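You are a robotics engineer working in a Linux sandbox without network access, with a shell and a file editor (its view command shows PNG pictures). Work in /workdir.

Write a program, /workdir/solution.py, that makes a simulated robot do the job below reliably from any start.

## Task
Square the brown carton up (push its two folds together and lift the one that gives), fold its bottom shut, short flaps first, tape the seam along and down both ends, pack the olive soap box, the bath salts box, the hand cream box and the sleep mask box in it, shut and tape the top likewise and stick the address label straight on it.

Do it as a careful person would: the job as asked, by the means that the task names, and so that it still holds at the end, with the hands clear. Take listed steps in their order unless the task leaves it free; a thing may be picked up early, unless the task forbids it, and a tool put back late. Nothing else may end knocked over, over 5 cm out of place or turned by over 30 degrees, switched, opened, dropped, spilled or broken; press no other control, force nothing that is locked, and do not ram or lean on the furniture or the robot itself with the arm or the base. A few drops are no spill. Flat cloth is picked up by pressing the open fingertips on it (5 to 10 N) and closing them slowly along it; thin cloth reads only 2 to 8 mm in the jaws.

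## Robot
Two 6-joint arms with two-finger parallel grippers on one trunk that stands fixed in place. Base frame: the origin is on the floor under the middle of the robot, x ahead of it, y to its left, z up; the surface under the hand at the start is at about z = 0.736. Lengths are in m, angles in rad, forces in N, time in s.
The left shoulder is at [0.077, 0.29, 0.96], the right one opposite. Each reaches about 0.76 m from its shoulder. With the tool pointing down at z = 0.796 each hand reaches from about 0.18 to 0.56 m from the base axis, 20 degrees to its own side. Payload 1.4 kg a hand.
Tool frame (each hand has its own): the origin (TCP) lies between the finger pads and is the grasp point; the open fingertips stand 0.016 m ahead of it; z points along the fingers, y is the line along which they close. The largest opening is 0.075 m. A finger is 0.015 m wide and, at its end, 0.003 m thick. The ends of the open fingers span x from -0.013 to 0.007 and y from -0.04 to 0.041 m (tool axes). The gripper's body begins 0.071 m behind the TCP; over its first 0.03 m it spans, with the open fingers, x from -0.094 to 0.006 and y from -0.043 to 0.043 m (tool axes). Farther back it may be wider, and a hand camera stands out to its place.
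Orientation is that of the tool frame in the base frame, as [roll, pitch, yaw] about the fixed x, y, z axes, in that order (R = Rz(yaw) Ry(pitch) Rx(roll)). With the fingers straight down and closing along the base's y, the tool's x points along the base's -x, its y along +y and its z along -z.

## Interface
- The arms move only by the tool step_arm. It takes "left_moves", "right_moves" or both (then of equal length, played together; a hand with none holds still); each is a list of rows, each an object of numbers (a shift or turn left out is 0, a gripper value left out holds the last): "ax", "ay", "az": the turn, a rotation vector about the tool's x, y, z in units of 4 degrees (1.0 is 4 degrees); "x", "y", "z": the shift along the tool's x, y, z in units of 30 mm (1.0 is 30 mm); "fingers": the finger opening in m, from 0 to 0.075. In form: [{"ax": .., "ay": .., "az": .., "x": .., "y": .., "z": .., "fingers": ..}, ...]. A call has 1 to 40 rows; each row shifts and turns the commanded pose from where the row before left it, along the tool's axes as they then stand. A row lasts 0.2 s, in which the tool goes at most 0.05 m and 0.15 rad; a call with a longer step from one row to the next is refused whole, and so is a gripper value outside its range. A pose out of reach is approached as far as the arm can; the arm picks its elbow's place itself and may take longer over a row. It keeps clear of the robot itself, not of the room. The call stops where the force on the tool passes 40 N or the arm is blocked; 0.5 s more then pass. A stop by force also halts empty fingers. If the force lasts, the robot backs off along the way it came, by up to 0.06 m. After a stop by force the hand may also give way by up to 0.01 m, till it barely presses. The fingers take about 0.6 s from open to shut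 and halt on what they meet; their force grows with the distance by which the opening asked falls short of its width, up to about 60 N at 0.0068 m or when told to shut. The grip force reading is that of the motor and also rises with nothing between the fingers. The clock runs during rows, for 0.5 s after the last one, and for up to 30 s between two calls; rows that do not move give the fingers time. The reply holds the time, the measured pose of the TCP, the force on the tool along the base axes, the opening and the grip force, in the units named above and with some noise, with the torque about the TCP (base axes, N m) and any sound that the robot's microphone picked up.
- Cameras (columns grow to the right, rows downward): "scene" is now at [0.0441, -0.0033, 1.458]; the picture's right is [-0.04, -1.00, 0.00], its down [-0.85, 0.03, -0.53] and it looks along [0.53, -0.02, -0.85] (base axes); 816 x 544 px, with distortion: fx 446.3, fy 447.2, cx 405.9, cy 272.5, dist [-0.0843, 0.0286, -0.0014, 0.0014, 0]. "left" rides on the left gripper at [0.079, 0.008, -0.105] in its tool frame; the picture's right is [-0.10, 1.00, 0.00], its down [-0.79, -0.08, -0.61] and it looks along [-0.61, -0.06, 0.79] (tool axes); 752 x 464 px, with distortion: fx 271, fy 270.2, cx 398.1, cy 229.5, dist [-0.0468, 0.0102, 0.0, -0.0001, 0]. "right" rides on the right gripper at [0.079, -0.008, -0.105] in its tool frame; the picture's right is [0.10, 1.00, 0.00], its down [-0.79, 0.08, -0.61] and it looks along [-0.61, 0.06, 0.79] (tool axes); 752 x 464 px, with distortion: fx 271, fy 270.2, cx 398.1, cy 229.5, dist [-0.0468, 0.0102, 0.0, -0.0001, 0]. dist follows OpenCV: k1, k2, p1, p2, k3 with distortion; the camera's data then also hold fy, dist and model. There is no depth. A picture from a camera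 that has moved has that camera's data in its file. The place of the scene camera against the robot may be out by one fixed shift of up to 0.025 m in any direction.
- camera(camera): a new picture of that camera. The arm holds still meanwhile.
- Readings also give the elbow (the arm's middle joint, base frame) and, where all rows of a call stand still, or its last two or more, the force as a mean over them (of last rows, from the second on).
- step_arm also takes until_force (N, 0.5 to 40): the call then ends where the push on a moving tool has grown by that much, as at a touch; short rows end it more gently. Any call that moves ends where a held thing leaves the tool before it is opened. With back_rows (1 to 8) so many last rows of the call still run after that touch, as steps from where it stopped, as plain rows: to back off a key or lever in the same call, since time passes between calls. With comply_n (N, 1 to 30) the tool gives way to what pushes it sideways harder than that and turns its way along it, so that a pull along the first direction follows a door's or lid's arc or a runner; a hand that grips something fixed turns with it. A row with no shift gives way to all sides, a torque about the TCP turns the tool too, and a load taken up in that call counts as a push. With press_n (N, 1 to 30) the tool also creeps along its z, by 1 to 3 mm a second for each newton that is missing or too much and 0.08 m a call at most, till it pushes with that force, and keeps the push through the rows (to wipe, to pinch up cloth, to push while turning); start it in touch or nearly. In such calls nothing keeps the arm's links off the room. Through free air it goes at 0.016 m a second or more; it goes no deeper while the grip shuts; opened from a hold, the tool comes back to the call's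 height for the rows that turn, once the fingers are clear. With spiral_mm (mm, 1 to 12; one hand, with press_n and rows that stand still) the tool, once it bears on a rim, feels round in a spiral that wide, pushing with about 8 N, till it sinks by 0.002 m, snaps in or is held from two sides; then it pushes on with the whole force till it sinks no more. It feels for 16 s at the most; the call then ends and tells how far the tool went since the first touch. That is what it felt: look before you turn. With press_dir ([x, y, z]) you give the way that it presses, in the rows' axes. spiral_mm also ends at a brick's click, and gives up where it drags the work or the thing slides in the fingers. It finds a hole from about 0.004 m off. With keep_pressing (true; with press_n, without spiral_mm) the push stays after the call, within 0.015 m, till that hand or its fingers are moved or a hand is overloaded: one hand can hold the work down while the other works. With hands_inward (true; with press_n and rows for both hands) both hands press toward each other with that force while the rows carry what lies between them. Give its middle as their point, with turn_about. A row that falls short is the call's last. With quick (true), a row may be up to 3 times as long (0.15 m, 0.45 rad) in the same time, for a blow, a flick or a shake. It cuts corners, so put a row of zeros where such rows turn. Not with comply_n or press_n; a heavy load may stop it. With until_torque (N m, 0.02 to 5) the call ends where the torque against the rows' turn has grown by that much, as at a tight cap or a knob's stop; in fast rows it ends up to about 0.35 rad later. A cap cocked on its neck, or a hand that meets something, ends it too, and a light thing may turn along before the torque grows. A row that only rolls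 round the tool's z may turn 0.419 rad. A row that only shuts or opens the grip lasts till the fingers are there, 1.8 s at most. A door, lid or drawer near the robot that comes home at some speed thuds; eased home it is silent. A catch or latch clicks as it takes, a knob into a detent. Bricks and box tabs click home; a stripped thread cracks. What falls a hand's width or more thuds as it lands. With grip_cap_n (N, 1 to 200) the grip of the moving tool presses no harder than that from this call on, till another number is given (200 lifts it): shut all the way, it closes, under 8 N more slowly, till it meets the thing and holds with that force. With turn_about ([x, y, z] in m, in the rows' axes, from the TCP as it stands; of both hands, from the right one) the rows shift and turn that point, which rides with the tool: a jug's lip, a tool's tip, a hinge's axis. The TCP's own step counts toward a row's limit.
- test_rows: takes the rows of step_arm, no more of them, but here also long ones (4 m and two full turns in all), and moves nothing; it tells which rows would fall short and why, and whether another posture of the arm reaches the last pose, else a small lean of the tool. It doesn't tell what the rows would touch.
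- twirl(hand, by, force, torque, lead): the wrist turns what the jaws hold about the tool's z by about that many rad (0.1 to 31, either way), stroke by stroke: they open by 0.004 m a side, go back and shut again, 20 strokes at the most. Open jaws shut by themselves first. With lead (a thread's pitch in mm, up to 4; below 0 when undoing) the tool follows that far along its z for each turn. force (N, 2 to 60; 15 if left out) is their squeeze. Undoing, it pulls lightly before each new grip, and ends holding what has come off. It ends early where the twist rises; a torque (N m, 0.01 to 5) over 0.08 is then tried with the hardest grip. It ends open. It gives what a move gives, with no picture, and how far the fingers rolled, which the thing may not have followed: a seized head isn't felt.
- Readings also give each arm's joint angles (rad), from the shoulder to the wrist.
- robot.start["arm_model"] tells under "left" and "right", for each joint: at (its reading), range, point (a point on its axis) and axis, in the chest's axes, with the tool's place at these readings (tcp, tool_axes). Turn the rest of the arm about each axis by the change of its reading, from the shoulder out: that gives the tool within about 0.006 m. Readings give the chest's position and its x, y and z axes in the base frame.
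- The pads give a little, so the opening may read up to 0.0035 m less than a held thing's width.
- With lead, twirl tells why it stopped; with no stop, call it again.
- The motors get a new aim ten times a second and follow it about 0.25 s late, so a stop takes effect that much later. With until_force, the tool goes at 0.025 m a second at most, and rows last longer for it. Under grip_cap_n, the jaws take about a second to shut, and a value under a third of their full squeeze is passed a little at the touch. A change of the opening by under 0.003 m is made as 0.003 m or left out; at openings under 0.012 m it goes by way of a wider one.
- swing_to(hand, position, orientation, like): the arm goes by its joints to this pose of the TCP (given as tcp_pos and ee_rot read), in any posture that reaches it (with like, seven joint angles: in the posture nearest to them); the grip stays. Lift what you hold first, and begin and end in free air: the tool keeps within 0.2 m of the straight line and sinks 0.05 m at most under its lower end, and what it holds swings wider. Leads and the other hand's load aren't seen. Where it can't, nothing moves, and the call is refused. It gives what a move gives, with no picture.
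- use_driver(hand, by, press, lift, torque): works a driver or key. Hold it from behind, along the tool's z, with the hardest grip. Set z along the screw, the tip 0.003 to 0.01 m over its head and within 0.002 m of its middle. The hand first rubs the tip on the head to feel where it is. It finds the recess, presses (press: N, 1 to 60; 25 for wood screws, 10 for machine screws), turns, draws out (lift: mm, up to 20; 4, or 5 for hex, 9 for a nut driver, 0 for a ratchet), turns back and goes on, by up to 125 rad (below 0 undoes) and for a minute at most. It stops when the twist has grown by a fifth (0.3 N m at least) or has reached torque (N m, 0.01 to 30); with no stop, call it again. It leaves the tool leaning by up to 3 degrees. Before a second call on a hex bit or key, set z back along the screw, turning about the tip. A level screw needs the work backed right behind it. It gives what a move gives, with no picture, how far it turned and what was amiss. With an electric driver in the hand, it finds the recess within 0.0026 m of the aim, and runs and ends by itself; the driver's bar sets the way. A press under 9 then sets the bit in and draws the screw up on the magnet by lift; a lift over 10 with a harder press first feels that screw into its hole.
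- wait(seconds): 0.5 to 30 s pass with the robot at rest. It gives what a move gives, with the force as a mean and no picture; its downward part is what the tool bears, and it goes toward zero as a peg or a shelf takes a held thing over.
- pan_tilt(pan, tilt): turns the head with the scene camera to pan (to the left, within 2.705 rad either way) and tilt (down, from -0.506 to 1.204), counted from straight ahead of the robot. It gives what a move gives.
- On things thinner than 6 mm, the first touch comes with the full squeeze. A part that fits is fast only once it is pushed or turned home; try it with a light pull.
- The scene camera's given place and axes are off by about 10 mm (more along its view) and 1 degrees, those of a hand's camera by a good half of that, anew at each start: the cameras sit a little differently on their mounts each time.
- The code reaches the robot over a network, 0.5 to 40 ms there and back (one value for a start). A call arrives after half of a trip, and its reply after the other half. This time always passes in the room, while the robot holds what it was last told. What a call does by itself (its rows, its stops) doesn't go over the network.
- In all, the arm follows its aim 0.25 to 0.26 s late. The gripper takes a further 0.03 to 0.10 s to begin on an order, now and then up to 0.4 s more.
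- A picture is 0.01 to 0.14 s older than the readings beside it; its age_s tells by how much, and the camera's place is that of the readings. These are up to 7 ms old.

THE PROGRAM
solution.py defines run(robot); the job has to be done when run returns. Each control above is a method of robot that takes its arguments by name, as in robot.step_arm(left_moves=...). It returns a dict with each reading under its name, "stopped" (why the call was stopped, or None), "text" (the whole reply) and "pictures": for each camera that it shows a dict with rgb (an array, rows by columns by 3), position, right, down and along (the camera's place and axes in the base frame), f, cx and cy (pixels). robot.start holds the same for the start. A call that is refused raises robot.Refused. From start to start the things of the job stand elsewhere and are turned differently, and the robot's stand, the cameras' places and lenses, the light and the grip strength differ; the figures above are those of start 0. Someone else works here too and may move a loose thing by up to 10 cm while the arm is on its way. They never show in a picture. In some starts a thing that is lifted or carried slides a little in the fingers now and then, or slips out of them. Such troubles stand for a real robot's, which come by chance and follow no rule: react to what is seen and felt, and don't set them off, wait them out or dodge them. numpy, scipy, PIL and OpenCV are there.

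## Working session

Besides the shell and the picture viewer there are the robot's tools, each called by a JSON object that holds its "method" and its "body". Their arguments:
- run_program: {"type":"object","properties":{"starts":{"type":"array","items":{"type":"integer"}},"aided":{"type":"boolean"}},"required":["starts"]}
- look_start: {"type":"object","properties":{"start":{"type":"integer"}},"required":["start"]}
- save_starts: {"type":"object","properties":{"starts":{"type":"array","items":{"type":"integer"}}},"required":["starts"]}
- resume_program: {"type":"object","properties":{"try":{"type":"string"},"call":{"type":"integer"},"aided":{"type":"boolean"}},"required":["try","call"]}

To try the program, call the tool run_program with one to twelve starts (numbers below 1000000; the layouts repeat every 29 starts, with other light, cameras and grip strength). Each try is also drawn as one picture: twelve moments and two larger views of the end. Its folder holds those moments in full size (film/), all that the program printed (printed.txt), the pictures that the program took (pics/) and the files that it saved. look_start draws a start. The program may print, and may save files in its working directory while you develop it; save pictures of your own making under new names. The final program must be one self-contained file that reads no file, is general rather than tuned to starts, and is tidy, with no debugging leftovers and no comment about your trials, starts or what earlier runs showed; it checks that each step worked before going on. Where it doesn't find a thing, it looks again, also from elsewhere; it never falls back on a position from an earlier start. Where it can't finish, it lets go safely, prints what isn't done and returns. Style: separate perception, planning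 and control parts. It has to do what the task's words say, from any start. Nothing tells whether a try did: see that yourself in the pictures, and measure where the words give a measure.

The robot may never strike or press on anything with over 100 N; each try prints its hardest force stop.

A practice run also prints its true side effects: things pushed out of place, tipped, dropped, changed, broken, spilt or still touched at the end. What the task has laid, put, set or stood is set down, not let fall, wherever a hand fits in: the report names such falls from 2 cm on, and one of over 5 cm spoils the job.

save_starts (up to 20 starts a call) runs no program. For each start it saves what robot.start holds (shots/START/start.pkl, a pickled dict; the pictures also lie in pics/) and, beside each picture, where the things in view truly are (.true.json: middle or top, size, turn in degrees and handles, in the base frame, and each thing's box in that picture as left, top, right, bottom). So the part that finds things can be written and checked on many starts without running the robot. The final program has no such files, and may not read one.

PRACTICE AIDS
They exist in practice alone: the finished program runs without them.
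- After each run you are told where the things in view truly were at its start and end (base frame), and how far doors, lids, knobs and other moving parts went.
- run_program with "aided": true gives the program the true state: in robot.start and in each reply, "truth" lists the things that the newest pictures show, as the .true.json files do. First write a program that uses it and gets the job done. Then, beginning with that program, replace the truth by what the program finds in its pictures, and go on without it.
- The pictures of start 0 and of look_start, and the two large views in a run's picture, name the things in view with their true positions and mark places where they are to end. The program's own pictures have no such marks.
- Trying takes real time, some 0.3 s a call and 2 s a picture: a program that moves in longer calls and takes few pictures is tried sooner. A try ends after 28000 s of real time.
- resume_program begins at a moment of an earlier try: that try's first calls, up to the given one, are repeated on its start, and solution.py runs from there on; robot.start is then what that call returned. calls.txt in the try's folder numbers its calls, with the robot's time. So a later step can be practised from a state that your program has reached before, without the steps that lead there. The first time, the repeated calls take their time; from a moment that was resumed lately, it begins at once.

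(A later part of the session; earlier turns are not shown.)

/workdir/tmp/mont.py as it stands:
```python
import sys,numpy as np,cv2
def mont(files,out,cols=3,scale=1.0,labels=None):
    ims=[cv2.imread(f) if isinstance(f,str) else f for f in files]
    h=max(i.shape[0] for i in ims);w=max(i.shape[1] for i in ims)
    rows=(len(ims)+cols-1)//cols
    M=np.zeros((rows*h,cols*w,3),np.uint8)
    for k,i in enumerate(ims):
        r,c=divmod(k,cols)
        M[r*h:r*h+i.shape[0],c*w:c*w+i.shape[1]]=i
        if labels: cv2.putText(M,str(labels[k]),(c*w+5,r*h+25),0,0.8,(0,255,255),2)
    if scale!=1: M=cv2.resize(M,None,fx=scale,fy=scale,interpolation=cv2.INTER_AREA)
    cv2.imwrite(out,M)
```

```bash
cd /workdir && cat src/10_control.py src/50_plan.py
```

```text
# ======================================================================================
# Control: moving the arms and taking pictures
# ======================================================================================

class View:
    """A picture with its camera."""

    def __init__(self, name, picture, q, give, widths):
        self.name, self.q, self.give, self.widths, self.rgb = name, q, give, widths, picture["rgb"]
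        self.told = (np.array(picture["position"], float),
                     Rotation.from_matrix(np.column_stack([picture[k] for k in ("right", "down", "along")])).as_matrix())
        self.pose, self.hands, self.joints = self.told, {}, {}
        self.focal = vec(picture["f"], picture.get("fy", picture["f"]))
        self.centre = vec(picture["cx"], picture["cy"])
        self.dist = np.array(picture.get("dist", np.zeros(5)), float)

    def _distortion(self, x, y):
        k1, k2, p1, p2, k3 = self.dist
        r = np.minimum(x * x + y * y, 4.0)
        return 1 + r * (k1 + r * (k2 + r * k3)), 2 * p1 * x * y + p2 * (r + 2 * x * x), p1 * (r + 2 * y * y) + 2 * p2 * x * y

    def project(self, points, pose=None):
        P = local(pose or self.pose, points)
        depth = np.maximum(P[..., 2], 1e-3)
        x, y = P[..., 0] / depth, P[..., 1] / depth
        gain, dx, dy = self._distortion(x, y)
        return np.stack([x * gain + dx, y * gain + dy], -1) * self.focal + self.centre

    def rays(self, pixels):
        xd, yd = np.moveaxis((np.asarray(pixels, float) - self.centre) / self.focal, -1, 0)
        x, y = xd, yd
        for _ in range(10):
            gain, dx, dy = self._distortion(x, y)
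            x, y = (xd - dx) / gain, (yd - dy) / gain
        return np.stack([x, y, np.ones_like(x)], -1) @ self.pose[1].T

    def at_height(self, pixels, z):
        rays = self.rays(pixels)
        return self.pose[0] + rays * (z - self.pose[0][2]) / rays[..., 2:]


class Rig:
    """The robot, moved in true poses: makes up for the readings' errors, friction, loads and pushes."""

    ROW_SHIFT, ROW_TURN = 0.044, 0.135

    def __init__(self, robot):
        self.robot, self.reading = robot, robot.start
        self.arm = {hand: TrueArm(hand) for hand in HANDS}
        self.mount = {name: np.zeros(6) for name in HANDS + ("scene",)}
        self.home = {hand: self.read_joints(hand) for hand in HANDS}
        self.sent = {hand: self.read_pose(hand) for hand in HANDS}
        self.aim = {hand: self.pose(hand) for hand in HANDS}
        self.lead = {hand: np.zeros(6) for hand in HANDS}
        self.trim = {hand: np.zeros(6) for hand in HANDS}
        self.load = {hand: (0.0, TIP) for hand in HANDS}
        self.point = {hand: TIP for hand in HANDS}
        self.held = {hand: np.zeros((0, 4)) for hand in HANDS}

    def call(self, name, **arguments):
        reply = getattr(self.robot, name)(**arguments)
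        if "left_tcp_pos" in reply:
            self.reading = reply
        return reply

    def read_pose(self, hand):
        return (np.array(self.reading[hand + "_tcp_pos"]),
                Rotation.from_euler("xyz", self.reading[hand + "_ee_rot"]).as_matrix())

    def read_joints(self, hand):
        coarse = np.array(self.reading[hand + "_joint angles"])[[0, 1, 3, 4, 5, 6]]
        fine = NOMINAL[hand].joints(self.read_pose(hand))
        return fine if np.abs(fine - coarse).max() < 0.02 else coarse

    def torques(self, hand):
        """What loads the motors, from how far they are off their commands."""
        return STIFFNESS * np.clip(self.read_joints(hand) - NOMINAL[hand].joints(self.sent[hand]), -0.4, 0.4)

    def joints(self, hand):
        return self.arm[hand].from_reading(self.read_joints(hand)) + GIVE * self.torques(hand)

    def pose(self, hand):
        return self.arm[hand].forward(self.joints(hand))

    def width(self, hand):
        return self.reading[hand + "_grip_width"]

    def where(self, hand):
        """The place of the hand's working point."""
        return place(self.pose(hand), self.point[hand])

    def lag(self, hand):
        """Where the working point is, less where it was aimed."""
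        return self.where(hand) - place(self.aim[hand], self.point[hand])

    def push(self, hand):
        """The force that the working point exerts, from the motors' loads."""
        arm, q, (weight, centre) = self.arm[hand], self.joints(hand), self.load[hand]
        torques = -self.torques(hand) - STIFFNESS * self.lead[hand] - arm.jacobian(q, centre).T @ (weight * UP)
        trust = 1 / vec(0.4, 0.6, 0.5, 0.07, 0.07, 0.07)
        return np.linalg.lstsq(arm.jacobian(q, self.point[hand]).T * trust[:, None], torques * trust, rcond=None)[0]

    def look(self, name="scene"):
        picture = self.call("camera", camera=name)["pictures"][name]
        view = View(name, picture, {hand: self.read_joints(hand) for hand in HANDS},
                    {hand: GIVE * self.torques(hand) for hand in HANDS}, {hand: self.width(hand) for hand in HANDS})
        self.correct(view)
        return view

    def correct(self, view, hands=HANDS):
        """Give a view the true poses of its camera and of the hands."""
        for hand in hands:
            view.joints[hand] = self.arm[hand].from_reading(view.q[hand]) + view.give[hand]
            view.hands[hand] = self.arm[hand].forward(view.joints[hand])
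        mount = self.mount[view.name]
        view.pose = compose(view.told, (mount[:3], turn(mount[3:])))
        if view.name != "scene":
            view.pose = compose(view.hands[view.name], compose(invert(NOMINAL[view.name].forward(view.q[view.name])), view.pose))

    def turn_head(self, pan, tilt):
        self.call("pan_tilt", pan=float(pan), tilt=float(tilt))

    def wait(self, seconds):
        self.call("wait", seconds=float(seconds))

    def strain(self, hand, q, force):
        """How far the commands must lie beyond these joint angles to carry the hand's load and push with a force."""
        arm, (weight, centre) = self.arm[hand], self.load[hand]
        return (arm.jacobian(q, centre).T @ (weight * UP) + arm.jacobian(q, self.point[hand]).T @ force) * (1 / STIFFNESS + GIVE)

    def _commands(self, hand, poses):
        """What to command for these true poses, with the lead that overcomes each joint's friction."""
        arm = self.arm[hand]
        before, lead, commands, leads = arm.joints(self.aim[hand]), self.lead[hand], [], []
        for pose in poses:
            q = arm.joints(pose)
            friction = vec(0.005, 0.006, 0.009, 0.009, 0.007, 0.006)
            friction[1] += 0.0011 * abs(arm.gravity_torques(q)[1])
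            lead = np.clip(lead + 3.0 * (q - before), -friction, friction)
            wanted = arm.to_reading(q) + lead + self.trim[hand] + self.strain(hand, q, push_of(pose))
            wanted[2] = max(wanted[2], 0.3)
            commands.append(NOMINAL[hand].forward(np.clip(wanted, JOINT_MIN + 0.003, JOINT_MAX - 0.003)))
            leads.append(lead)
            before = q
        return commands, leads

    def anchor(self, hand):
        """Make the robot's commanded pose known again, where the hand now is."""
        self.aim[hand], self.lead[hand], self.trim[hand] = self.pose(hand), np.zeros(6), np.zeros(6)
        command = self._commands(hand, [self.aim[hand]])[0][0]
        try:
            self.call("swing_to", hand=hand, position=command[0].tolist(), like=self.reading[hand + "_joint angles"],
                      orientation=Rotation.from_matrix(command[1]).as_euler("xyz").tolist())
            self.sent[hand] = command
        except self.robot.Refused:
            self.sent[hand] = self.read_pose(hand)

    def follow(self, paths, fingers=None, hold=0):
        """Play a pose per row for each hand named. False if the robot stopped on the way."""
        count = max(len(path) for path in paths.values()) + hold
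        paths = {hand: list(path) + [path[-1]] * (count - len(path)) for hand, path in paths.items()}
        plans = {hand: self._commands(hand, path) for hand, path in paths.items()}
        steps = []
        for i in range(count):
            ends = {hand: (plan[0][i - 1] if i else self.sent[hand], plan[0][i]) for hand, plan in plans.items()}
            parts = int(max(np.max(np.divide(apart(*pair), (0.049, 0.147))) for pair in ends.values())) + 1
            steps += [(i, {hand: blend(*pair, (k + 1) / parts) for hand, pair in ends.items()}) for k in range(parts)]
        for first in range(0, len(steps), 40):
            moves = {hand + "_moves": [] for hand in paths}
            for i, step in steps[first:first + 40]:
                for hand, command in step.items():
                    shift, R = compose(invert(self.sent[hand]), command)
                    row = dict(zip(("x", "y", "z", "ax", "ay", "az"), np.r_[shift / 0.03, deg(turn_of(R)) / 4].tolist()))
                    if fingers and hand in fingers:
                        row["fingers"] = float(np.clip(fingers[hand], 0.0, OPEN))
                    moves[hand + "_moves"].append(row)
                    self.sent[hand], self.aim[hand], self.lead[hand] = command, paths[hand][i], plans[hand][1][i]
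            reply = self.call("step_arm", **moves)
            if reply["stopped"] or "out of reach" in reply["text"]:
                for hand in paths:
                    self.sent[hand] = self.read_pose(hand)
                    self.anchor(hand)
                return False
        return True

    def move(self, step=0.03, fingers=None, hold=0, **ways):
        """Move each hand named in straight lines through its poses, the hands in step with each other."""
        ways = {hand: way if isinstance(way, list) else [way] for hand, way in ways.items()}
        legs = max(len(way) for way in ways.values())
        ways = {hand: [self.aim[hand]] + way + [way[-1]] * (legs - len(way)) for hand, way in ways.items()}
        limit = (min(step, self.ROW_SHIFT), min(5 * step, self.ROW_TURN))
        paths = {hand: [] for hand in ways}
        for i in range(legs):
            rows = 1 + int(max(max(*np.divide(apart(way[i], way[i + 1]), limit), norm(push_of(way[i]) - push_of(way[i + 1])) / 3)
                               for way in ways.values()))
            for hand, way in ways.items():
                paths[hand] += [blend(way[i], way[i + 1], (k + 1) / rows) for k in range(rows)]
        return self.follow(paths, fingers, hold)

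    def sweep(self, step=0.04, fingers=None, **ways):
        """Move each hand named evenly in its joints through these joint angles: for long ways through free air."""
        limit = (min(step, self.ROW_SHIFT), min(5 * step, self.ROW_TURN))
        paths = {}
        for hand, way in ways.items():
            arm, path = self.arm[hand], [self.aim[hand]]
            for a, b in zip([arm.joints(self.aim[hand])] + way, way):
                dense = [arm.forward(a + (b - a) * t) for t in np.linspace(0, 1, 2 + int(np.abs(b - a).max() / 0.015))]
                for pose, following in zip(dense[1:], dense[2:]):
                    if np.max(np.divide(apart(path[-1], following), limit)) > 1:
                        path.append(pose)
                path += [dense[-1]] * 2
            paths[hand] = path[1:-1]
        return self.follow(paths, fingers)

    def grip(self, rows=4, **openings):
        return self.follow({hand: [self.aim[hand]] * rows for hand in openings}, openings)

    def settle(self, *hands, rounds=2, within=0.0015):
        """In free air: trim the commands until the hands are where they are aimed."""
        for _ in range(rounds):
            off = [hand for hand in hands if norm(self.lag(hand)) > within or apart(self.pose(hand), self.aim[hand])[1] > 0.012]
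            if not off:
                return
            for hand in off:
                error = self.arm[hand].joints(self.aim[hand]) - self.joints(hand)
                self.trim[hand] = np.clip(self.trim[hand] + error, -0.25, 0.25)
            self.follow({hand: [self.aim[hand]] for hand in off})


# ======================================================================================
# Planning: what is in the way, and ways round it
# ======================================================================================

TRUNK = [((vec(*middle), np.eye(3)), vec(*half)) for middle, half in (
    ((-0.1, 0.0, 0.6), (0.245, 0.53, 0.295)), ((-0.03, 0.0, 1.2), (0.09, 0.07, 0.3)), ((0.0, 0.0, 1.45), (0.13, 0.12, 0.12)))]


def box_gaps(boxes, centres):
    """The distance of each point from each box, below 0 inside; boxes by points."""
    middles, axes, halves = boxes
    beyond = np.abs((centres[None] - middles[:, None]) @ axes) - halves[:, None]
    return norm(np.maximum(beyond, 0), axis=2) + np.minimum(beyond.max(2), 0)


def stacked(boxes):
    return tuple(np.array(part) for part in zip(*[(pose[0], pose[1], half) for pose, half in boxes]))


class Space:
    """The room that the arms have: between the table, the robot itself and the things, given as boxes."""

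    def __init__(self, rig, table, boxes, touch=(), **widths):
        """The fingertips and what they hold may meet the boxes in `touch`, and then the table too."""
        self.arm, self.strain, self.table, self.held = rig.arm, rig.strain, table, dict(rig.held)
        self.widths = {hand: widths.get(hand, rig.width(hand)) for hand in HANDS}
        self.boxes, self.touch = stacked(TRUNK + list(boxes) + list(touch)), len(touch)
        self.resting = {hand: self.balls(hand, rig.joints(hand)) for hand in HANDS}

    def balls(self, hand, q):
        centres, radii = self.arm[hand].balls(q, self.widths[hand])
        held = self.held[hand]
        return np.vstack([place(self.arm[hand].forward(q), held[:, :3]), centres]) if len(held) else centres, np.r_[held[:, 3], radii]

    def gap(self, hand, balls):
        """The least distance of an arm's balls to the things, the table, the trunk and its own upper arm."""
        (centres, radii), held, shoulder = balls, len(self.held[hand]), self.arm[hand].shoulder
        gaps = np.vstack([box_gaps(self.boxes, centres), centres[:, 2] - self.table]) - radii
        if self.touch:
            gaps[-1 - self.touch:, np.r_[:held + 4, held + len(FINGER_BALLS) + np.arange(4)]] = 1.0
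        foot = np.vstack([centres[-5:], shoulder, shoulder - 0.05 * UP])
        return min(gaps.min(), (cdist(centres[:-14], foot).min(1) - radii[:-14]).min() - 0.058)

    @staticmethod
    def between(a, b):
        """By how much two arms' balls are farther apart than the robot's guard demands."""
        return (cdist(a[0], b[0]) - b[1] - a[1][:, None]).min() - 0.018

    def ease(self, alone=False, **ways):
        """How far the worst of these poses is from a collision or an arm's limits, in m; below 0 it fails.

        The poses of two hands go in pairs. A hand that is not named stays where it is, or with `alone` gives way."""
        ways = {hand: way if isinstance(way, list) else [way] for hand, way in ways.items()}
        joints = {hand: [self.arm[hand].inverse(pose) for pose in way] for hand, way in ways.items()}
        least = 0.1 * min(self.arm[hand].margin(*solution) for hand in ways for solution in joints[hand])
        if least < -0.03:
            return least
        balls = {hand: [self.balls(hand, q) for q, _ in joints[hand]] for hand in ways}
        gaps = [self.gap(hand, one) for hand in ways for one in balls[hand]]
        if len(ways) > 1:
            commanded = [[self.arm[hand].balls(q + self.strain(hand, q, push_of(pose)), self.widths[hand]) if len(pose) > 2 else one
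                          for pose, (q, _), one in zip(ways[hand], joints[hand], balls[hand])] for hand in ways]
            for a, b in (balls.values(), commanded):
                gaps += [self.between(a[min(k, len(a) - 1)], b[min(k, len(b) - 1)]) for k in range(max(len(a), len(b)))]
        elif not alone:
            gaps += [self.between(one, self.resting[OTHER[hand]]) for hand in ways for one in balls[hand]]
        return min(least, min(gaps) if min(gaps) > 0 else 0.03 * np.tanh(min(gaps) / 0.03))

    def route(self, hand, start, goal, margin=0.02):
        """Joint angles to pass on the way from start to goal, found by growing two random trees; None if there is none."""
        def gap(q):
            balls = self.balls(hand, q)
            return min(self.gap(hand, balls), self.between(balls, self.resting[OTHER[hand]]))

        ends = [(q, min(margin, gap(q)) - 0.002) for q in (start, goal)]

        def reach(a, b):
            """How far it is free from a toward b, as a fraction."""
            count = 1 + int(np.abs((b - a) * (1, 1, 1, 0.6, 0.5, 0.4)).max() / 0.035)
            for k in range(1, count + 1):
                q = a + (b - a) * k / count
                if gap(q) < min(margin, *(least + 0.03 * norm(q - end) for end, least in ends)):
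                    return (k - 1) / count
            return 1.0

        if reach(start, goal) == 1:
            return [goal]
        rng, trees = np.random.default_rng(0), [[[start]], [[goal]]]
        low, high = JOINT_MIN + self.arm[hand].offset + 0.03, JOINT_MAX + self.arm[hand].offset - 0.03
        low[2] = 0.45
        for attempt in range(600):
            target = np.clip(rng.normal(start + (goal - start) * rng.random(), 0.25 + attempt / 300), low, high)
            for tree in trees[::1 - 2 * (attempt % 2)]:
                branch = min(tree, key=lambda branch: norm(branch[-1] - target))
                part = reach(branch[-1], target)
                if part == 0:
                    break
                target = branch[-1] + (target - branch[-1]) * part
                tree.append(branch + [target])
            if part == 1:
                stops = trees[0][-1] + trees[1][-1][-2::-1]
                stops = [a + (b - a) * t for a, b in zip(stops, stops[1:]) for t in (0, 1 / 3, 2 / 3)] + [goal]
                way = [0]
                while way[-1] < len(stops) - 1:
                    way.append(next((k for k in range(len(stops) - 1, way[-1] + 1, -1)
                                     if reach(stops[way[-1]], stops[k]) == 1), way[-1] + 1))
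                return [stops[k] for k in way[1:]]
        return None


def search(ease, start, spread, enough=0.012, rounds=40, tries=3):
    """Numbers near `start` for which ease(numbers) is as large as can be, up to `enough`; and that ease.

    An evolution strategy that learns its spread, begun anew and wider if it ends short."""
    start, spread = np.array(start, float), np.array(spread, float)
    count, rng = len(start), np.random.default_rng(0)
    weights = unit(np.log(count + 4.5) - np.log(np.arange(1, count + 5))) ** 2

    def rated(z):
        value = ease(start + z * spread)
        return min(value, enough) - 0.001 * z @ z / count, value, z

    best = rated(np.zeros(count))
    for attempt in range(tries):
        middle, covariance = rng.normal(0, attempt / 2, count), np.eye(count) * (1 + attempt)
        for done in range(rounds):
            if best[1] >= enough and (done > 5 or not best[2].any()):
                break
            brood = sorted(map(rated, rng.multivariate_normal(middle, covariance, 2 * len(weights))), key=lambda r: -r[0])
            best = max(best, brood[0], key=lambda r: r[0])
            steps = np.array([z for _, _, z in brood[:len(weights)]]) - middle
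            middle, covariance = middle + weights @ steps, 0.8 * covariance + 0.2 * (steps.T * weights) @ steps
        if best[1] > enough / 3:
            break
    return start + best[2] * spread, best[1]
```

```bash
cd /workdir && cat dev/dev.py
```

```text
"dev helpers: all of src plus logging, truth, snapshots"
import sys,pickle,os,glob,types
sys.path.insert(0,'/workdir/dev');sys.path.insert(0,'/workdir/tmp')
_m=types.ModuleType('sol');sys.modules['sol']=_m
for _f in sorted(glob.glob('/workdir/src/*.py')): exec(compile(open(_f).read(),_f,'exec'),_m.__dict__)
from sol import *
import sol
from mont import mont
np.set_printoptions(precision=4,suppress=True,linewidth=190)
class Spy:
    def __init__(s,robot): s.robot=robot;s.start=robot.start;s.Refused=robot.Refused;s.n=0;s.T={};s.now={};s.note(robot.start)
    def note(s,r):
        s.now={t['name']:t for t in r.get('truth') or []};s.T.update(s.now)
    def __getattr__(s,name):
        def f(**kw):
            s.n+=1;r=getattr(s.robot,name)(**kw);s.note(r)
            ex=[l for l in r['text'].split('\n') if not l.startswith(('t:','left_','right_','chest','head','taken')) and 'joints allow' not in l]
            if ex: print('  #%d'%s.n,' | '.join(ex)[:300])
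            return r
        return f
_look=Rig.look
def look(s,name='scene'):
    v=_look(s,name);v.truth=dict(s.robot.now);v.n=s.robot.n;v.aim=dict(s.aim)
    d=dict(v.__dict__);pickle.dump(d,open('view_%04d.pkl'%s.robot.n,'wb'));return v
Rig.look=look
def show(rig,*hands,tag=''):
    print('#%d %s'%(rig.robot.n,tag),' | '.join('%s %s lag%s a%s P%s w%.1f'%(h[0],np.round(rig.where(h),3),np.round(rig.lag(h)*1000).astype(int),np.round(deg(turn_of(rig.pose(h)[1]@rig.aim[h][1].T))).astype(int),np.round(rig.push(h)).astype(int),rig.width(h)*1000) for h in hands or HANDS))
def state(rig,cam='scene',extra=()):
    T=rig.look(cam).truth if cam else rig.robot.now
    c=T.get('brown carton',{})
    print('   #%d CARTON'%rig.robot.n,c.get('centre'),c.get('yaw'),c.get('tilt'),' '.join('%s=%g'%(''.join(w[0] for w in k.split()[2:]),v['now']) for k,v in sorted(T.items()) if 'now' in v and abs(v['now'])>.5),*[(k,T[k]['centre'],T[k]['yaw'],T[k]['tilt']) for k in extra if k in T])
    return T
def snap(rig,name,obj=None):
    r=rig.robot;rig.robot=None;rd=rig.reading;rig.reading={k:v for k,v in rd.items() if k!='pictures'}
    pickle.dump((rig,obj,r.n,r.T),open('snap_%s.pkl'%name,'wb'));rig.robot=r;print('SNAP',name,'call',r.n)
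def rundir(run): return glob.glob('/workdir/runs/%s*'%run)[0]
def restore(robot,run,name):
    rig,obj,n,T=pickle.load(open(rundir(run)+'/snap_%s.pkl'%name,'rb'));rig.robot=robot;robot.n=n;rig.__dict__.setdefault('held',{h:np.zeros((0,4)) for h in HANDS});rig.__dict__.setdefault('load',{h:(0.,TIP) for h in HANDS});rig.__dict__.setdefault('point',{h:TIP for h in HANDS});robot.T={**T,**robot.T};return rig,obj
def loadview(f):
    v=View.__new__(View);v.__dict__.update(pickle.load(open(f,'rb')));return v
def views(run): return [loadview(f) for f in sorted(glob.glob(rundir(run)+'/view_*.pkl'))]
def view(run,n): return loadview(rundir(run)+'/view_%04d.pkl'%n)
def bgr(v,g=.75): return (255*(v.rgb[:,:,::-1]/255.)**g).astype(np.uint8).copy()
def out(im): cv2.imwrite('/workdir/tmp/m0.png',im)
def true_flat(T):
    c=T['brown carton inside'];R=rot_z(rad(c['yaw']));p=np.array(c['top'])+R@[.08,.0443,0];p[2]=c['top'][2]-.084;return p,R
def calib_poses(hand,C,n=8):
    rng=np.random.default_rng(1);Q=[];s=SIDE[hand]
    cp0=vec(.079,.008*s,-.105);z=vec(-.61,-.06*s,.79);dn=vec(-.79,0,-.61)
    while len(Q)<120:
        p=vec(rng.uniform(.27,.55),rng.uniform(-.6,.3),rng.uniform(.93,1.06));R=tool(rng.uniform(-130,130),rng.uniform(-10,60),rng.uniform(-70,70))
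        cp=p+R@cp0;v=R.T@(C-cp)
        if cp[2]<.92 or cp[0]<.22 or v@z<.1 or abs(v[1]/(v@z))>.4 or not -.5<(v@dn)/(v@z)<-.2 or not .27<norm(v)<.5 or TrueArm(hand).slack((p,R))<.12: continue
        Q.append(NOMINAL[hand].joints((p,R)))
    Q=np.array(Q);pick=[0]
    while len(pick)<n: pick.append(int(np.min([norm(Q-Q[k],axis=1) for k in pick],0).argmax()))
    return [Q[k] for k in pick]
PARK={'left':(vec(.22,.47,1.0),tool(25,10)),'right':(vec(.2,-.6,1.0),tool(-35,10))}
def do_calib(rig,carton):
    sw(rig,**PARK);rig.turn_head(-.15,1.0);V=[rig.look()];tips=[]
    for h in HANDS:
        Q=calib_poses(h,carton[0]);q0=rig.joints(h);W=[]
        while Q:
            q0=Q.pop(int(np.argmin([np.abs(q-q0).sum() for q in Q])));sw(rig,**{h:NOMINAL[h].forward(q0)});W.append(rig.look(h))
        sw(rig,**{h:PARK[h]});V+=W;t=find_fingertips(W);print('tips',t)
        if t is not None: tips.append((W[0],t))
    for reaches in [(50,50,35,20,10,5,3,3),(10,5,3,3)]:
        S=[(v,sight_flat_carton(v,carton,reaches)) for v in V];S=[s for s in S if s[1]]
        carton,rms=calibrate(rig,carton,S,tips);print(len(S),'of',len(V),'rms',rms,carton[0],deg(heading(carton[1][:,0])))
        for v in V: rig.correct(v)
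    for h in HANDS: rig.aim[h]=rig.pose(h);print(h,np.round(deg(rig.arm[h].offset),1),np.round((rig.arm[h].shoulder-NOMINAL[h].shoulder)*1000),np.round(rig.mount[h]*1000))
    return carton
def tpose(t):
    return vec(*t['centre']),rot_z(rad(t['yaw']))
def chk(rig,**kw):
    for h,P in kw.items():
        for p in (P if isinstance(P,list) else [P]):
            s=rig.arm[h].slack(p)
            if s<0: print('!! slack',h,round(s,2),np.round(p[0],3),np.round(deg(rig.arm[h].joints(p))))
def go(rig,step=.03,fingers=None,hold=0,**kw):
    chk(rig,**kw);return rig.move(step=step,fingers=fingers,hold=hold,**kw)
def sw(rig,**kw):
    chk(rig,**kw);return rig.sweep(**{h:[rig.arm[h].joints(p) for p in (P if isinstance(P,list) else [P])] for h,P in kw.items()})
def look_pose(rig,hand,target,eye,free=.3):
    "tool pose that puts the hand camera at eye and target in the free upper half of the picture; best slack over rolls"
    s=SIDE[hand];cp=vec(.079,.008*s,-.105);z=unit(vec(-.61,-.06*s,.79)-free*vec(-.79,0,-.61));d=unit(np.subtract(target,eye))
    ax=cross(z,d);R0=turn(unit(ax)*np.arctan2(norm(ax),z@d))
    P=[(np.array(eye)-turn(d*a)@R0@cp,turn(d*a)@R0) for a in rad(np.arange(0,360,10))]
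    return max(P,key=lambda p:min(rig.arm[hand].slack(p),.3)-.1*p[1][2,0])
ROLLER=vec(.141,-.05,0)
def gun_at(roller,travel,elev):
    a=rad(elev);U=-(np.cos(a)*travel+np.sin(a)*UP);V=-np.sin(a)*travel+np.cos(a)*UP;R=np.column_stack([U,V,cross(U,V)])
    return np.asarray(roller)-R@ROLLER,R
def gunerr(rig,TG):
    g=rig.robot.now.get('red tape gun')
    if g:
        G=compose(rig.pose('right'),invert(TG));c=local(G,g['centre']);h=local(G,g['handles'][0]);d=c-h
        print('   gun centre err mm',np.round(c*1000,1),'turn W,V',np.round(deg([np.arctan2(d[1],d[0])-np.arctan2(.018,.0934),np.arctan2(d[2],d[0])]),1))
_call=Rig.call
def call(s,name,**kw):
    r=_call(s,name,**kw)
    if name in('step_arm','wait','swing_to'):
        with open('log.pkl','ab') as f: pickle.dump(dict(n=s.robot.n,sent=dict(s.sent),q={h:s.read_joints(h) for h in HANDS},F={h:np.r_[s.reading[h+'_ft_force'],s.reading[h+'_moment']] for h in HANDS},stopped=r['stopped'] or 'out of reach' in r['text']),f)
    return r
Rig.call=call
def logs(run):
    L=[]
    with open(rundir(run)+'/log.pkl','rb') as f:
        while True:
            try: L.append(pickle.load(f))
            except EOFError: return L

def regun(rig,TG):
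    "gun-in-hand from truth (roll about U assumed 0)"
    g=rig.robot.now.get('red tape gun')
    if not g: return TG
    G=compose(rig.pose('right'),invert(TG));c=local(G,g['centre']);h=local(G,g['handles'][0]);d=c-h
    E=(c,rot_y(-np.arctan2(d[2],d[0])));TG=compose(invert(E),TG)
    rig.load['right']=(4.3,local(TG,(.026,0,-.01)));rig.point['right']=local(TG,ROLLER);return TG

WN=['front','right','back','left']
def true_carton(T,guess=None,quiet=True):
    "Carton (UPPER = named bottom) from the truth entries"
    ang=[rad(T['brown carton %s wall'%n]['now']) if n!='back' else np.pi-rad(T['brown carton back wall']['now']) for n in WN[1:] if 'brown carton %s wall'%n in T]
    c=Carton((np.zeros(3),np.eye(3)),ang[0] if ang else (guess.angle if guess else SQUARE),None if guess is None else guess.flaps);A=[];B=[]
    names=['brown carton']+['brown carton %s wall'%n for n in WN[1:]]+['brown carton %s %s flap'%(n,e) for e in('bottom','top') for n in WN]
    for i,n in enumerate(names[4:]):
        if n in T: c.flaps[i//4,i%4]=rad(T[n]['now'])
    def fit():
        A=[];B=[]
        for i,(n,p) in enumerate(zip(names,c.panels())):
            if n in T:
                A.append(p[0][0]);B.append(T[n]['centre'])
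                if i>=4: A.append(c.flap(i%4,i//4-1)[0]);B.append(T[n]['pivot'])
        A=np.array(A);B=np.array(B)
        if len(A)<3: return None,None
        R=Rotation.align_vectors(B-B.mean(0),A-A.mean(0))[0].as_matrix();P=(B.mean(0)-R@A.mean(0),R)
        return P,place(P,A)-B
    P,e=fit()
    if P is None: return guess
    if not ang:
        def f(x): c.angle=x[0];return fit()[1].ravel()
        f(least_squares(f,[c.angle]).x);P,e=fit()
    if not quiet: print('truth fit',np.round(e*1000,1).tolist())
    c.pose=P;return c
def cstate(rig,cam='scene',guess=None,tag=''):
    T=rig.look(cam).truth if cam else rig.robot.now
    c=true_carton(T,guess)
    if c is None: print('   no carton');return
    fl=[' '.join('%d'%round(T['brown carton %s %s flap'%(n,e)]['now']) if 'brown carton %s %s flap'%(n,e) in T else '?' for n in WN) for e in('bottom','top')]
    print('   #%d %s C%s yaw%.0f z%s th%.1f bot[%s] top[%s]'%(rig.robot.n,tag,np.round(c.pose[0],3),deg(heading(c.pose[1][:,0])),np.round(c.pose[1][:,2],2),deg(c.angle),*fl))
    return c
def rowof(a,b):
    s,R=compose(invert(a),b);return dict(zip(("x","y","z","ax","ay","az"),np.r_[s/0.03,deg(turn_of(R))/4].tolist()))

def true_boxes(T,skip=()):
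    return [(tpose(t),vec(*t['size'])/2) for n,t in T.items() if 'size' in t and 'centre' in t and not n.startswith('brown carton') and n not in skip]+[LEAFLET]
def travel(rig,hand,goal,boxes,table=.741,**kw):
    S=Space(rig,table,boxes);e=S.ease(**{hand:goal})
    if e<0: print('!! ease',hand,round(e,3),round(rig.arm[hand].slack(goal),2))
    way=S.route(hand,rig.arm[hand].joints(rig.aim[hand]),rig.arm[hand].joints(goal))
    if way is None: raise Unfinished('no route')
    return rig.sweep(**{hand:way},**kw)
def flap_grip(c,wall,end=UPPER,along=0.,depth=.025,tilt=0.,flip=0,angle=None):
    return compose(c.flap(wall,end,angle),(vec(along,0,FLAP-depth),rot_y(tilt)@rot_z(np.pi*flip)@DOWN))
def back(p,d): return shifted(p,-p[1][:,2]*d)

_follow=Rig.follow
def follow(s,*a,**k):
    if not _follow(s,*a,**k):
        if STRICT[0]: show(s);cstate(s);raise Unfinished('stopped')
        return False
    return True
STRICT=[1];Rig.follow=follow
LEAFLET=((vec(.75,-.3,.87),np.eye(3)),vec(.1,.2,.14))
def fake_rig():
    r=types.SimpleNamespace(start=pickle.load(open('/workdir/shots/14/start.pkl','rb')));return Rig(r)
def on_flap(c,wall,a,r,R,along=0.,off=.004,end=UPPER):
    return holding(place(c.flap(wall,end,a),(along,-BOARD/2-off,r)),R,vec(0,0,.012))
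def press(rig,h,c,wall,A,R,r=.06,along=0.,N=3.,end=UPPER):
    out=[]
    for a in np.atleast_1d(A):
        f=c.flap(wall,end,rad(a));out.append(pushing(holding(place(f,(along,-BOARD/2,r)),R,rig.point[h]),N*f[1][:,1]))
    return out
def arc(a,b): return np.linspace(a,b,2+int(abs(b-a)/15))
def leaning(c,h,lean,fwd=0.,y='long',flip=1):
    "hand from its own end of the carton, leaning outward; closing along the long or short axis"
    W=c.wall(END_WALL[h])[1];z=W[:,1]*np.tan(rad(lean))-UP+c.pose[1][:,1]*np.tan(rad(fwd))
    return pointing(z,-c.pose[1][:,0] if y=='long' else -W[:,0]*flip)
def track(rig,h,poses,step=.008,gain=.7,quiet=False,**other):
    go(rig,step=step,**{h:poses},**other);P=rig.aim[h];n=unit(P[2]) if norm(push_of(P)) else np.zeros(3)
    want=shifted(P,n*(rig.lag(h)@n));rig.trim[h]=np.clip(rig.trim[h]+gain*(rig.arm[h].joints(want)-rig.joints(h)),-.25,.25)
    if not quiet: show(rig,h)
class Taper:
    def __init__(s,c,TG): s.c,s.TG,s.tr=c,TG,-c.pose[1][:,0]
    def at(s,p,e,F): return pushing(compose(gun_at(place(s.c.pose,p),s.tr,e),s.TG),s.c.pose[1]@F)
    def W(s,depth,e,N,gap=0,side=1): return s.at((side*(.1265+gap),0,.0525-depth),e,-side*N*X)
    def K(s,a,e,N,side=1):
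        n=vec(side*np.cos(rad(a)),0,np.sin(rad(a)));return s.at(vec(side*.107,0,.0455)+.0195*n,e,-N*n)
    def T(s,x,e,N): return s.at((x,0,.065),e,-N*UP)
GUN_BALLS=np.array([(u,-.018,0,.018) for u in (-.14,-.115,-.09,-.04)]+[(.04+.028*np.cos(a),.01+.028*np.sin(a),0,.031) for a in np.arange(6)*np.pi/3]+[(.141,-.05,w,.015) for w in (-.014,.014)]+[(.11,-.033,w,.016) for w in (-.014,.014)])
def hold_gun(rig,TG): rig.held['right']=np.c_[local(TG,GUN_BALLS[:,:3]),GUN_BALLS[:,3]]
def fetch_gun(rig,O):
    robot=rig.robot;g=robot.T['red tape gun'];GG=tpose(g);rig.grip(right=.06)
    P=(place(GG,(-.075,-.018,-.003)),tool(g['yaw'],0))
    travel(rig,'right',shifted(P,UP*.08),O);rig.settle('right');go(rig,right=P,step=.015);rig.grip(right=.028)
    P2=swung(P,place(GG,(.04,.01,0)),UP*rad(27));go(rig,right=[blend(P,P2,.5),P2],step=.01);rig.grip(right=.06)
    go(rig,right=shifted(P2,UP*.08));g=state(rig,'right',['red tape gun'])['red tape gun'];return take_gun(rig,O,tpose(g))
def take_gun(rig,O,GG):
    P=(place(GG,(-.06,-.018,-.003)),GG[1]@tool(180,0))
    travel(rig,'right',shifted(P,UP*.08),O,fingers=dict(right=.06));rig.settle('right');go(rig,right=P,step=.015);rig.settle('right');rig.grip(right=0.0)
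    TG=compose(invert(GG),P);rig.load['right']=(4.3,local(TG,(.026,0,-.01)));rig.point['right']=local(TG,ROLLER);hold_gun(rig,TG)
    go(rig,right=shifted(P,UP*.2),step=.025);return TG,GG
EDGE=vec(.006,0,.016)
def clamp(h,spin,lean,y=0.,z=0.,gap=0.):
    "tool pose in the carton's frame; spin 0 = fingers along -z, 90 = along +y"
    n=X*SIDE[h];d=rot_x(spin)@-UP;zt=np.cos(lean)*d+np.sin(lean)*n
    return holding(vec(0,y,z)-n*(.114+gap),pointing(zt,cross(d,n)),EDGE)
def rolled(P,a,table,lift):
    "carton pose turned by a about its long axis, lowest point lift over the table"
    R=P[1]@rot_x(a);low=min((R@vec(0,y,z))[2] for y in(-.084,.084) for z in(-.1315,.0525))
    return vec(P[0][0],P[0][1],table-low+lift),R
def put_gun(rig,TG,GG,O):
    P=compose(GG,TG);travel(rig,'right',shifted(P,.06*UP),O);rig.settle('right');go(rig,right=shifted(P,.002*UP),step=.012)
    rig.load['right']=(0.,TIP);rig.point['right']=TIP;rig.held['right']=np.zeros((0,4));rig.trim['right']*=0
    go(rig,right=P,hold=1);show(rig,'right');rig.grip(right=.06);go(rig,right=shifted(P,.08*UP))
def tape(rig,c,TG):
    h='right';t=Taper(c,TG);L=rig.aim['left'];robot=rig.robot;q=dict(quiet=1)
    S=Space(rig,.741,true_boxes(robot.T,['red tape gun']),[(c.pose,vec(.114,.084,.0525))],left=0)
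    HL=lambda x:holding(place(c.pose,(np.clip(x[0],-.09,.08),np.clip(x[1],-.06,.065),.0525)),tool(x[2],np.clip(x[3],0,62),x[4]))
    Rs=[t.T(-.102,62,6),t.at((-.132,0,.067),55,0*X),t.W(.012,40,0,.006,-1),t.W(.05,40,4,0,-1),t.W(.05,60,0,0.02,-1)]
    hold,v=search(lambda x:S.ease(left=pushing(HL(x),-12*UP+3*t.tr),right=Rs),(-.06,.06,-90,55,-25),(.03,.01,15,10,30),enough=.03,rounds=20,tries=2);print('hold',hold,v)
    go(rig,right=t.W(.055,108,0,.012),step=.015);rig.settle('right')
    track(rig,h,t.W(.055,108,5),left=pushing(L,-12*UP-3*t.tr),**q);track(rig,h,t.W(.03,108,5),**q);track(rig,h,t.W(.01,108,4))
    track(rig,h,t.at((.1265,0,.069),104,0*X),left=L,**q);track(rig,h,t.at((.097,0,.069),100,0*X),**q);track(rig,h,t.T(.097,98,7));track(rig,h,t.T(.06,90,7))
    go(rig,left=shifted(L[:2],t.tr*.04+UP*.05))
    L=HL(hold);O=true_boxes(robot.T,['red tape gun'])+c.panels()
    travel(rig,'left',shifted(back(L,.03),.01*UP),O,fingers=dict(left=0));rig.settle('left')
    for x in (.02,-.03,-.07): track(rig,h,t.T(x,80+x*200,7),**q)
    go(rig,left=pushing(L,-12*UP),step=.01)
    track(rig,h,t.T(-.102,62,6));track(rig,h,t.at((-.104,0,.067),62,0*X),**q);track(rig,h,t.at((-.132,0,.067),55,0*X),**q);track(rig,h,t.W(.012,40,0,.006,-1))
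    track(rig,h,t.W(.012,40,4.5,0,-1),left=pushing(L,-12*UP+3*t.tr))
    for d in (.035,.055): track(rig,h,t.W(d,40,4.5,0,-1))
    cstate(rig,None,c)
    for e in (46,52,58,64): track(rig,h,t.W(.055,e,4,0,-1))
    track(rig,h,t.W(.055,60,0,.03,-1),left=pushing(L,-10*UP));go(rig,left=[L,shifted(back(L,.05),.03*UP)],step=.02);rig.trim[h]*=0
def pinch(rig,c,at,way,N=5,table=.741,log=True):
    "closed fingertips on both end walls at carton (y,z)=at; way: (point, yaw, down force)"
    robot=rig.robot;O=true_boxes(robot.T);rig.point={h:TIP for h in HANDS}
    F0=(place(c.pose,(0,*at)),rot_z(heading(c.pose[1][:,0])));Fs=[(p,rot_z(a)) for p,a,_ in way]
    def G(x,h,gap=0):
        s,l,r=rad(x[:3] if h=='left' else x[3:]);l=np.clip(l,.6,1.15);r=np.clip(r,-.26,.26)+SQUARE*SIDE[h];n=X*SIDE[h];d=rot_x(s)@-UP
        return holding(-n*(.114+gap),pointing(np.cos(l)*d+np.sin(l)*n,cross(d,n))@rot_z(r))
    S=Space(rig,table,O,left=0,right=0);B=hand_balls(0);B=B[B[:,2]<-.02]
    def ease(x): return min(S.ease(**{h:[compose(F0,G(x,h,.02))]+[compose(P,G(x,h)) for P in Fs] for h in HANDS}),*[(-SIDE[h]*place(G(x,h),B[:,:3])[:,0]-.114-B[:,3]).min()+.005 for h in HANDS])
    x,v=search(ease,(20,55,0,20,45,0),(20,10,10)*2,enough=.015);print('pinch',np.round(x),v)
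    for h in HANDS: rig.trim[h]*=0;travel(rig,h,compose(F0,G(x,h,.02)),O+c.panels(),fingers={h:0})
    rig.settle(*HANDS)
    A=lambda P,h,N,D=0:pushing(compose(P,G(x,h)),N*SIDE[h]*P[1][:,0]-D*UP)
    go(rig,step=.01,**{h:[A(F0,h,0),A(F0,h,N)] for h in HANDS});show(rig)
    for P,w in zip(Fs,way):
        go(rig,step=.012,**{h:A(P,h,N,w[2]) for h in HANDS})
        if log: cc=cstate(rig,None,c);print('      ',np.round(local(cc.pose,[rig.where(h) for h in HANDS])*1000).astype(int).tolist())
    show(rig);go(rig,step=.01,**{h:[A(P,h,0),compose(P,G(x,h,.025))] for h in HANDS});return cstate(rig,'scene',c)
```

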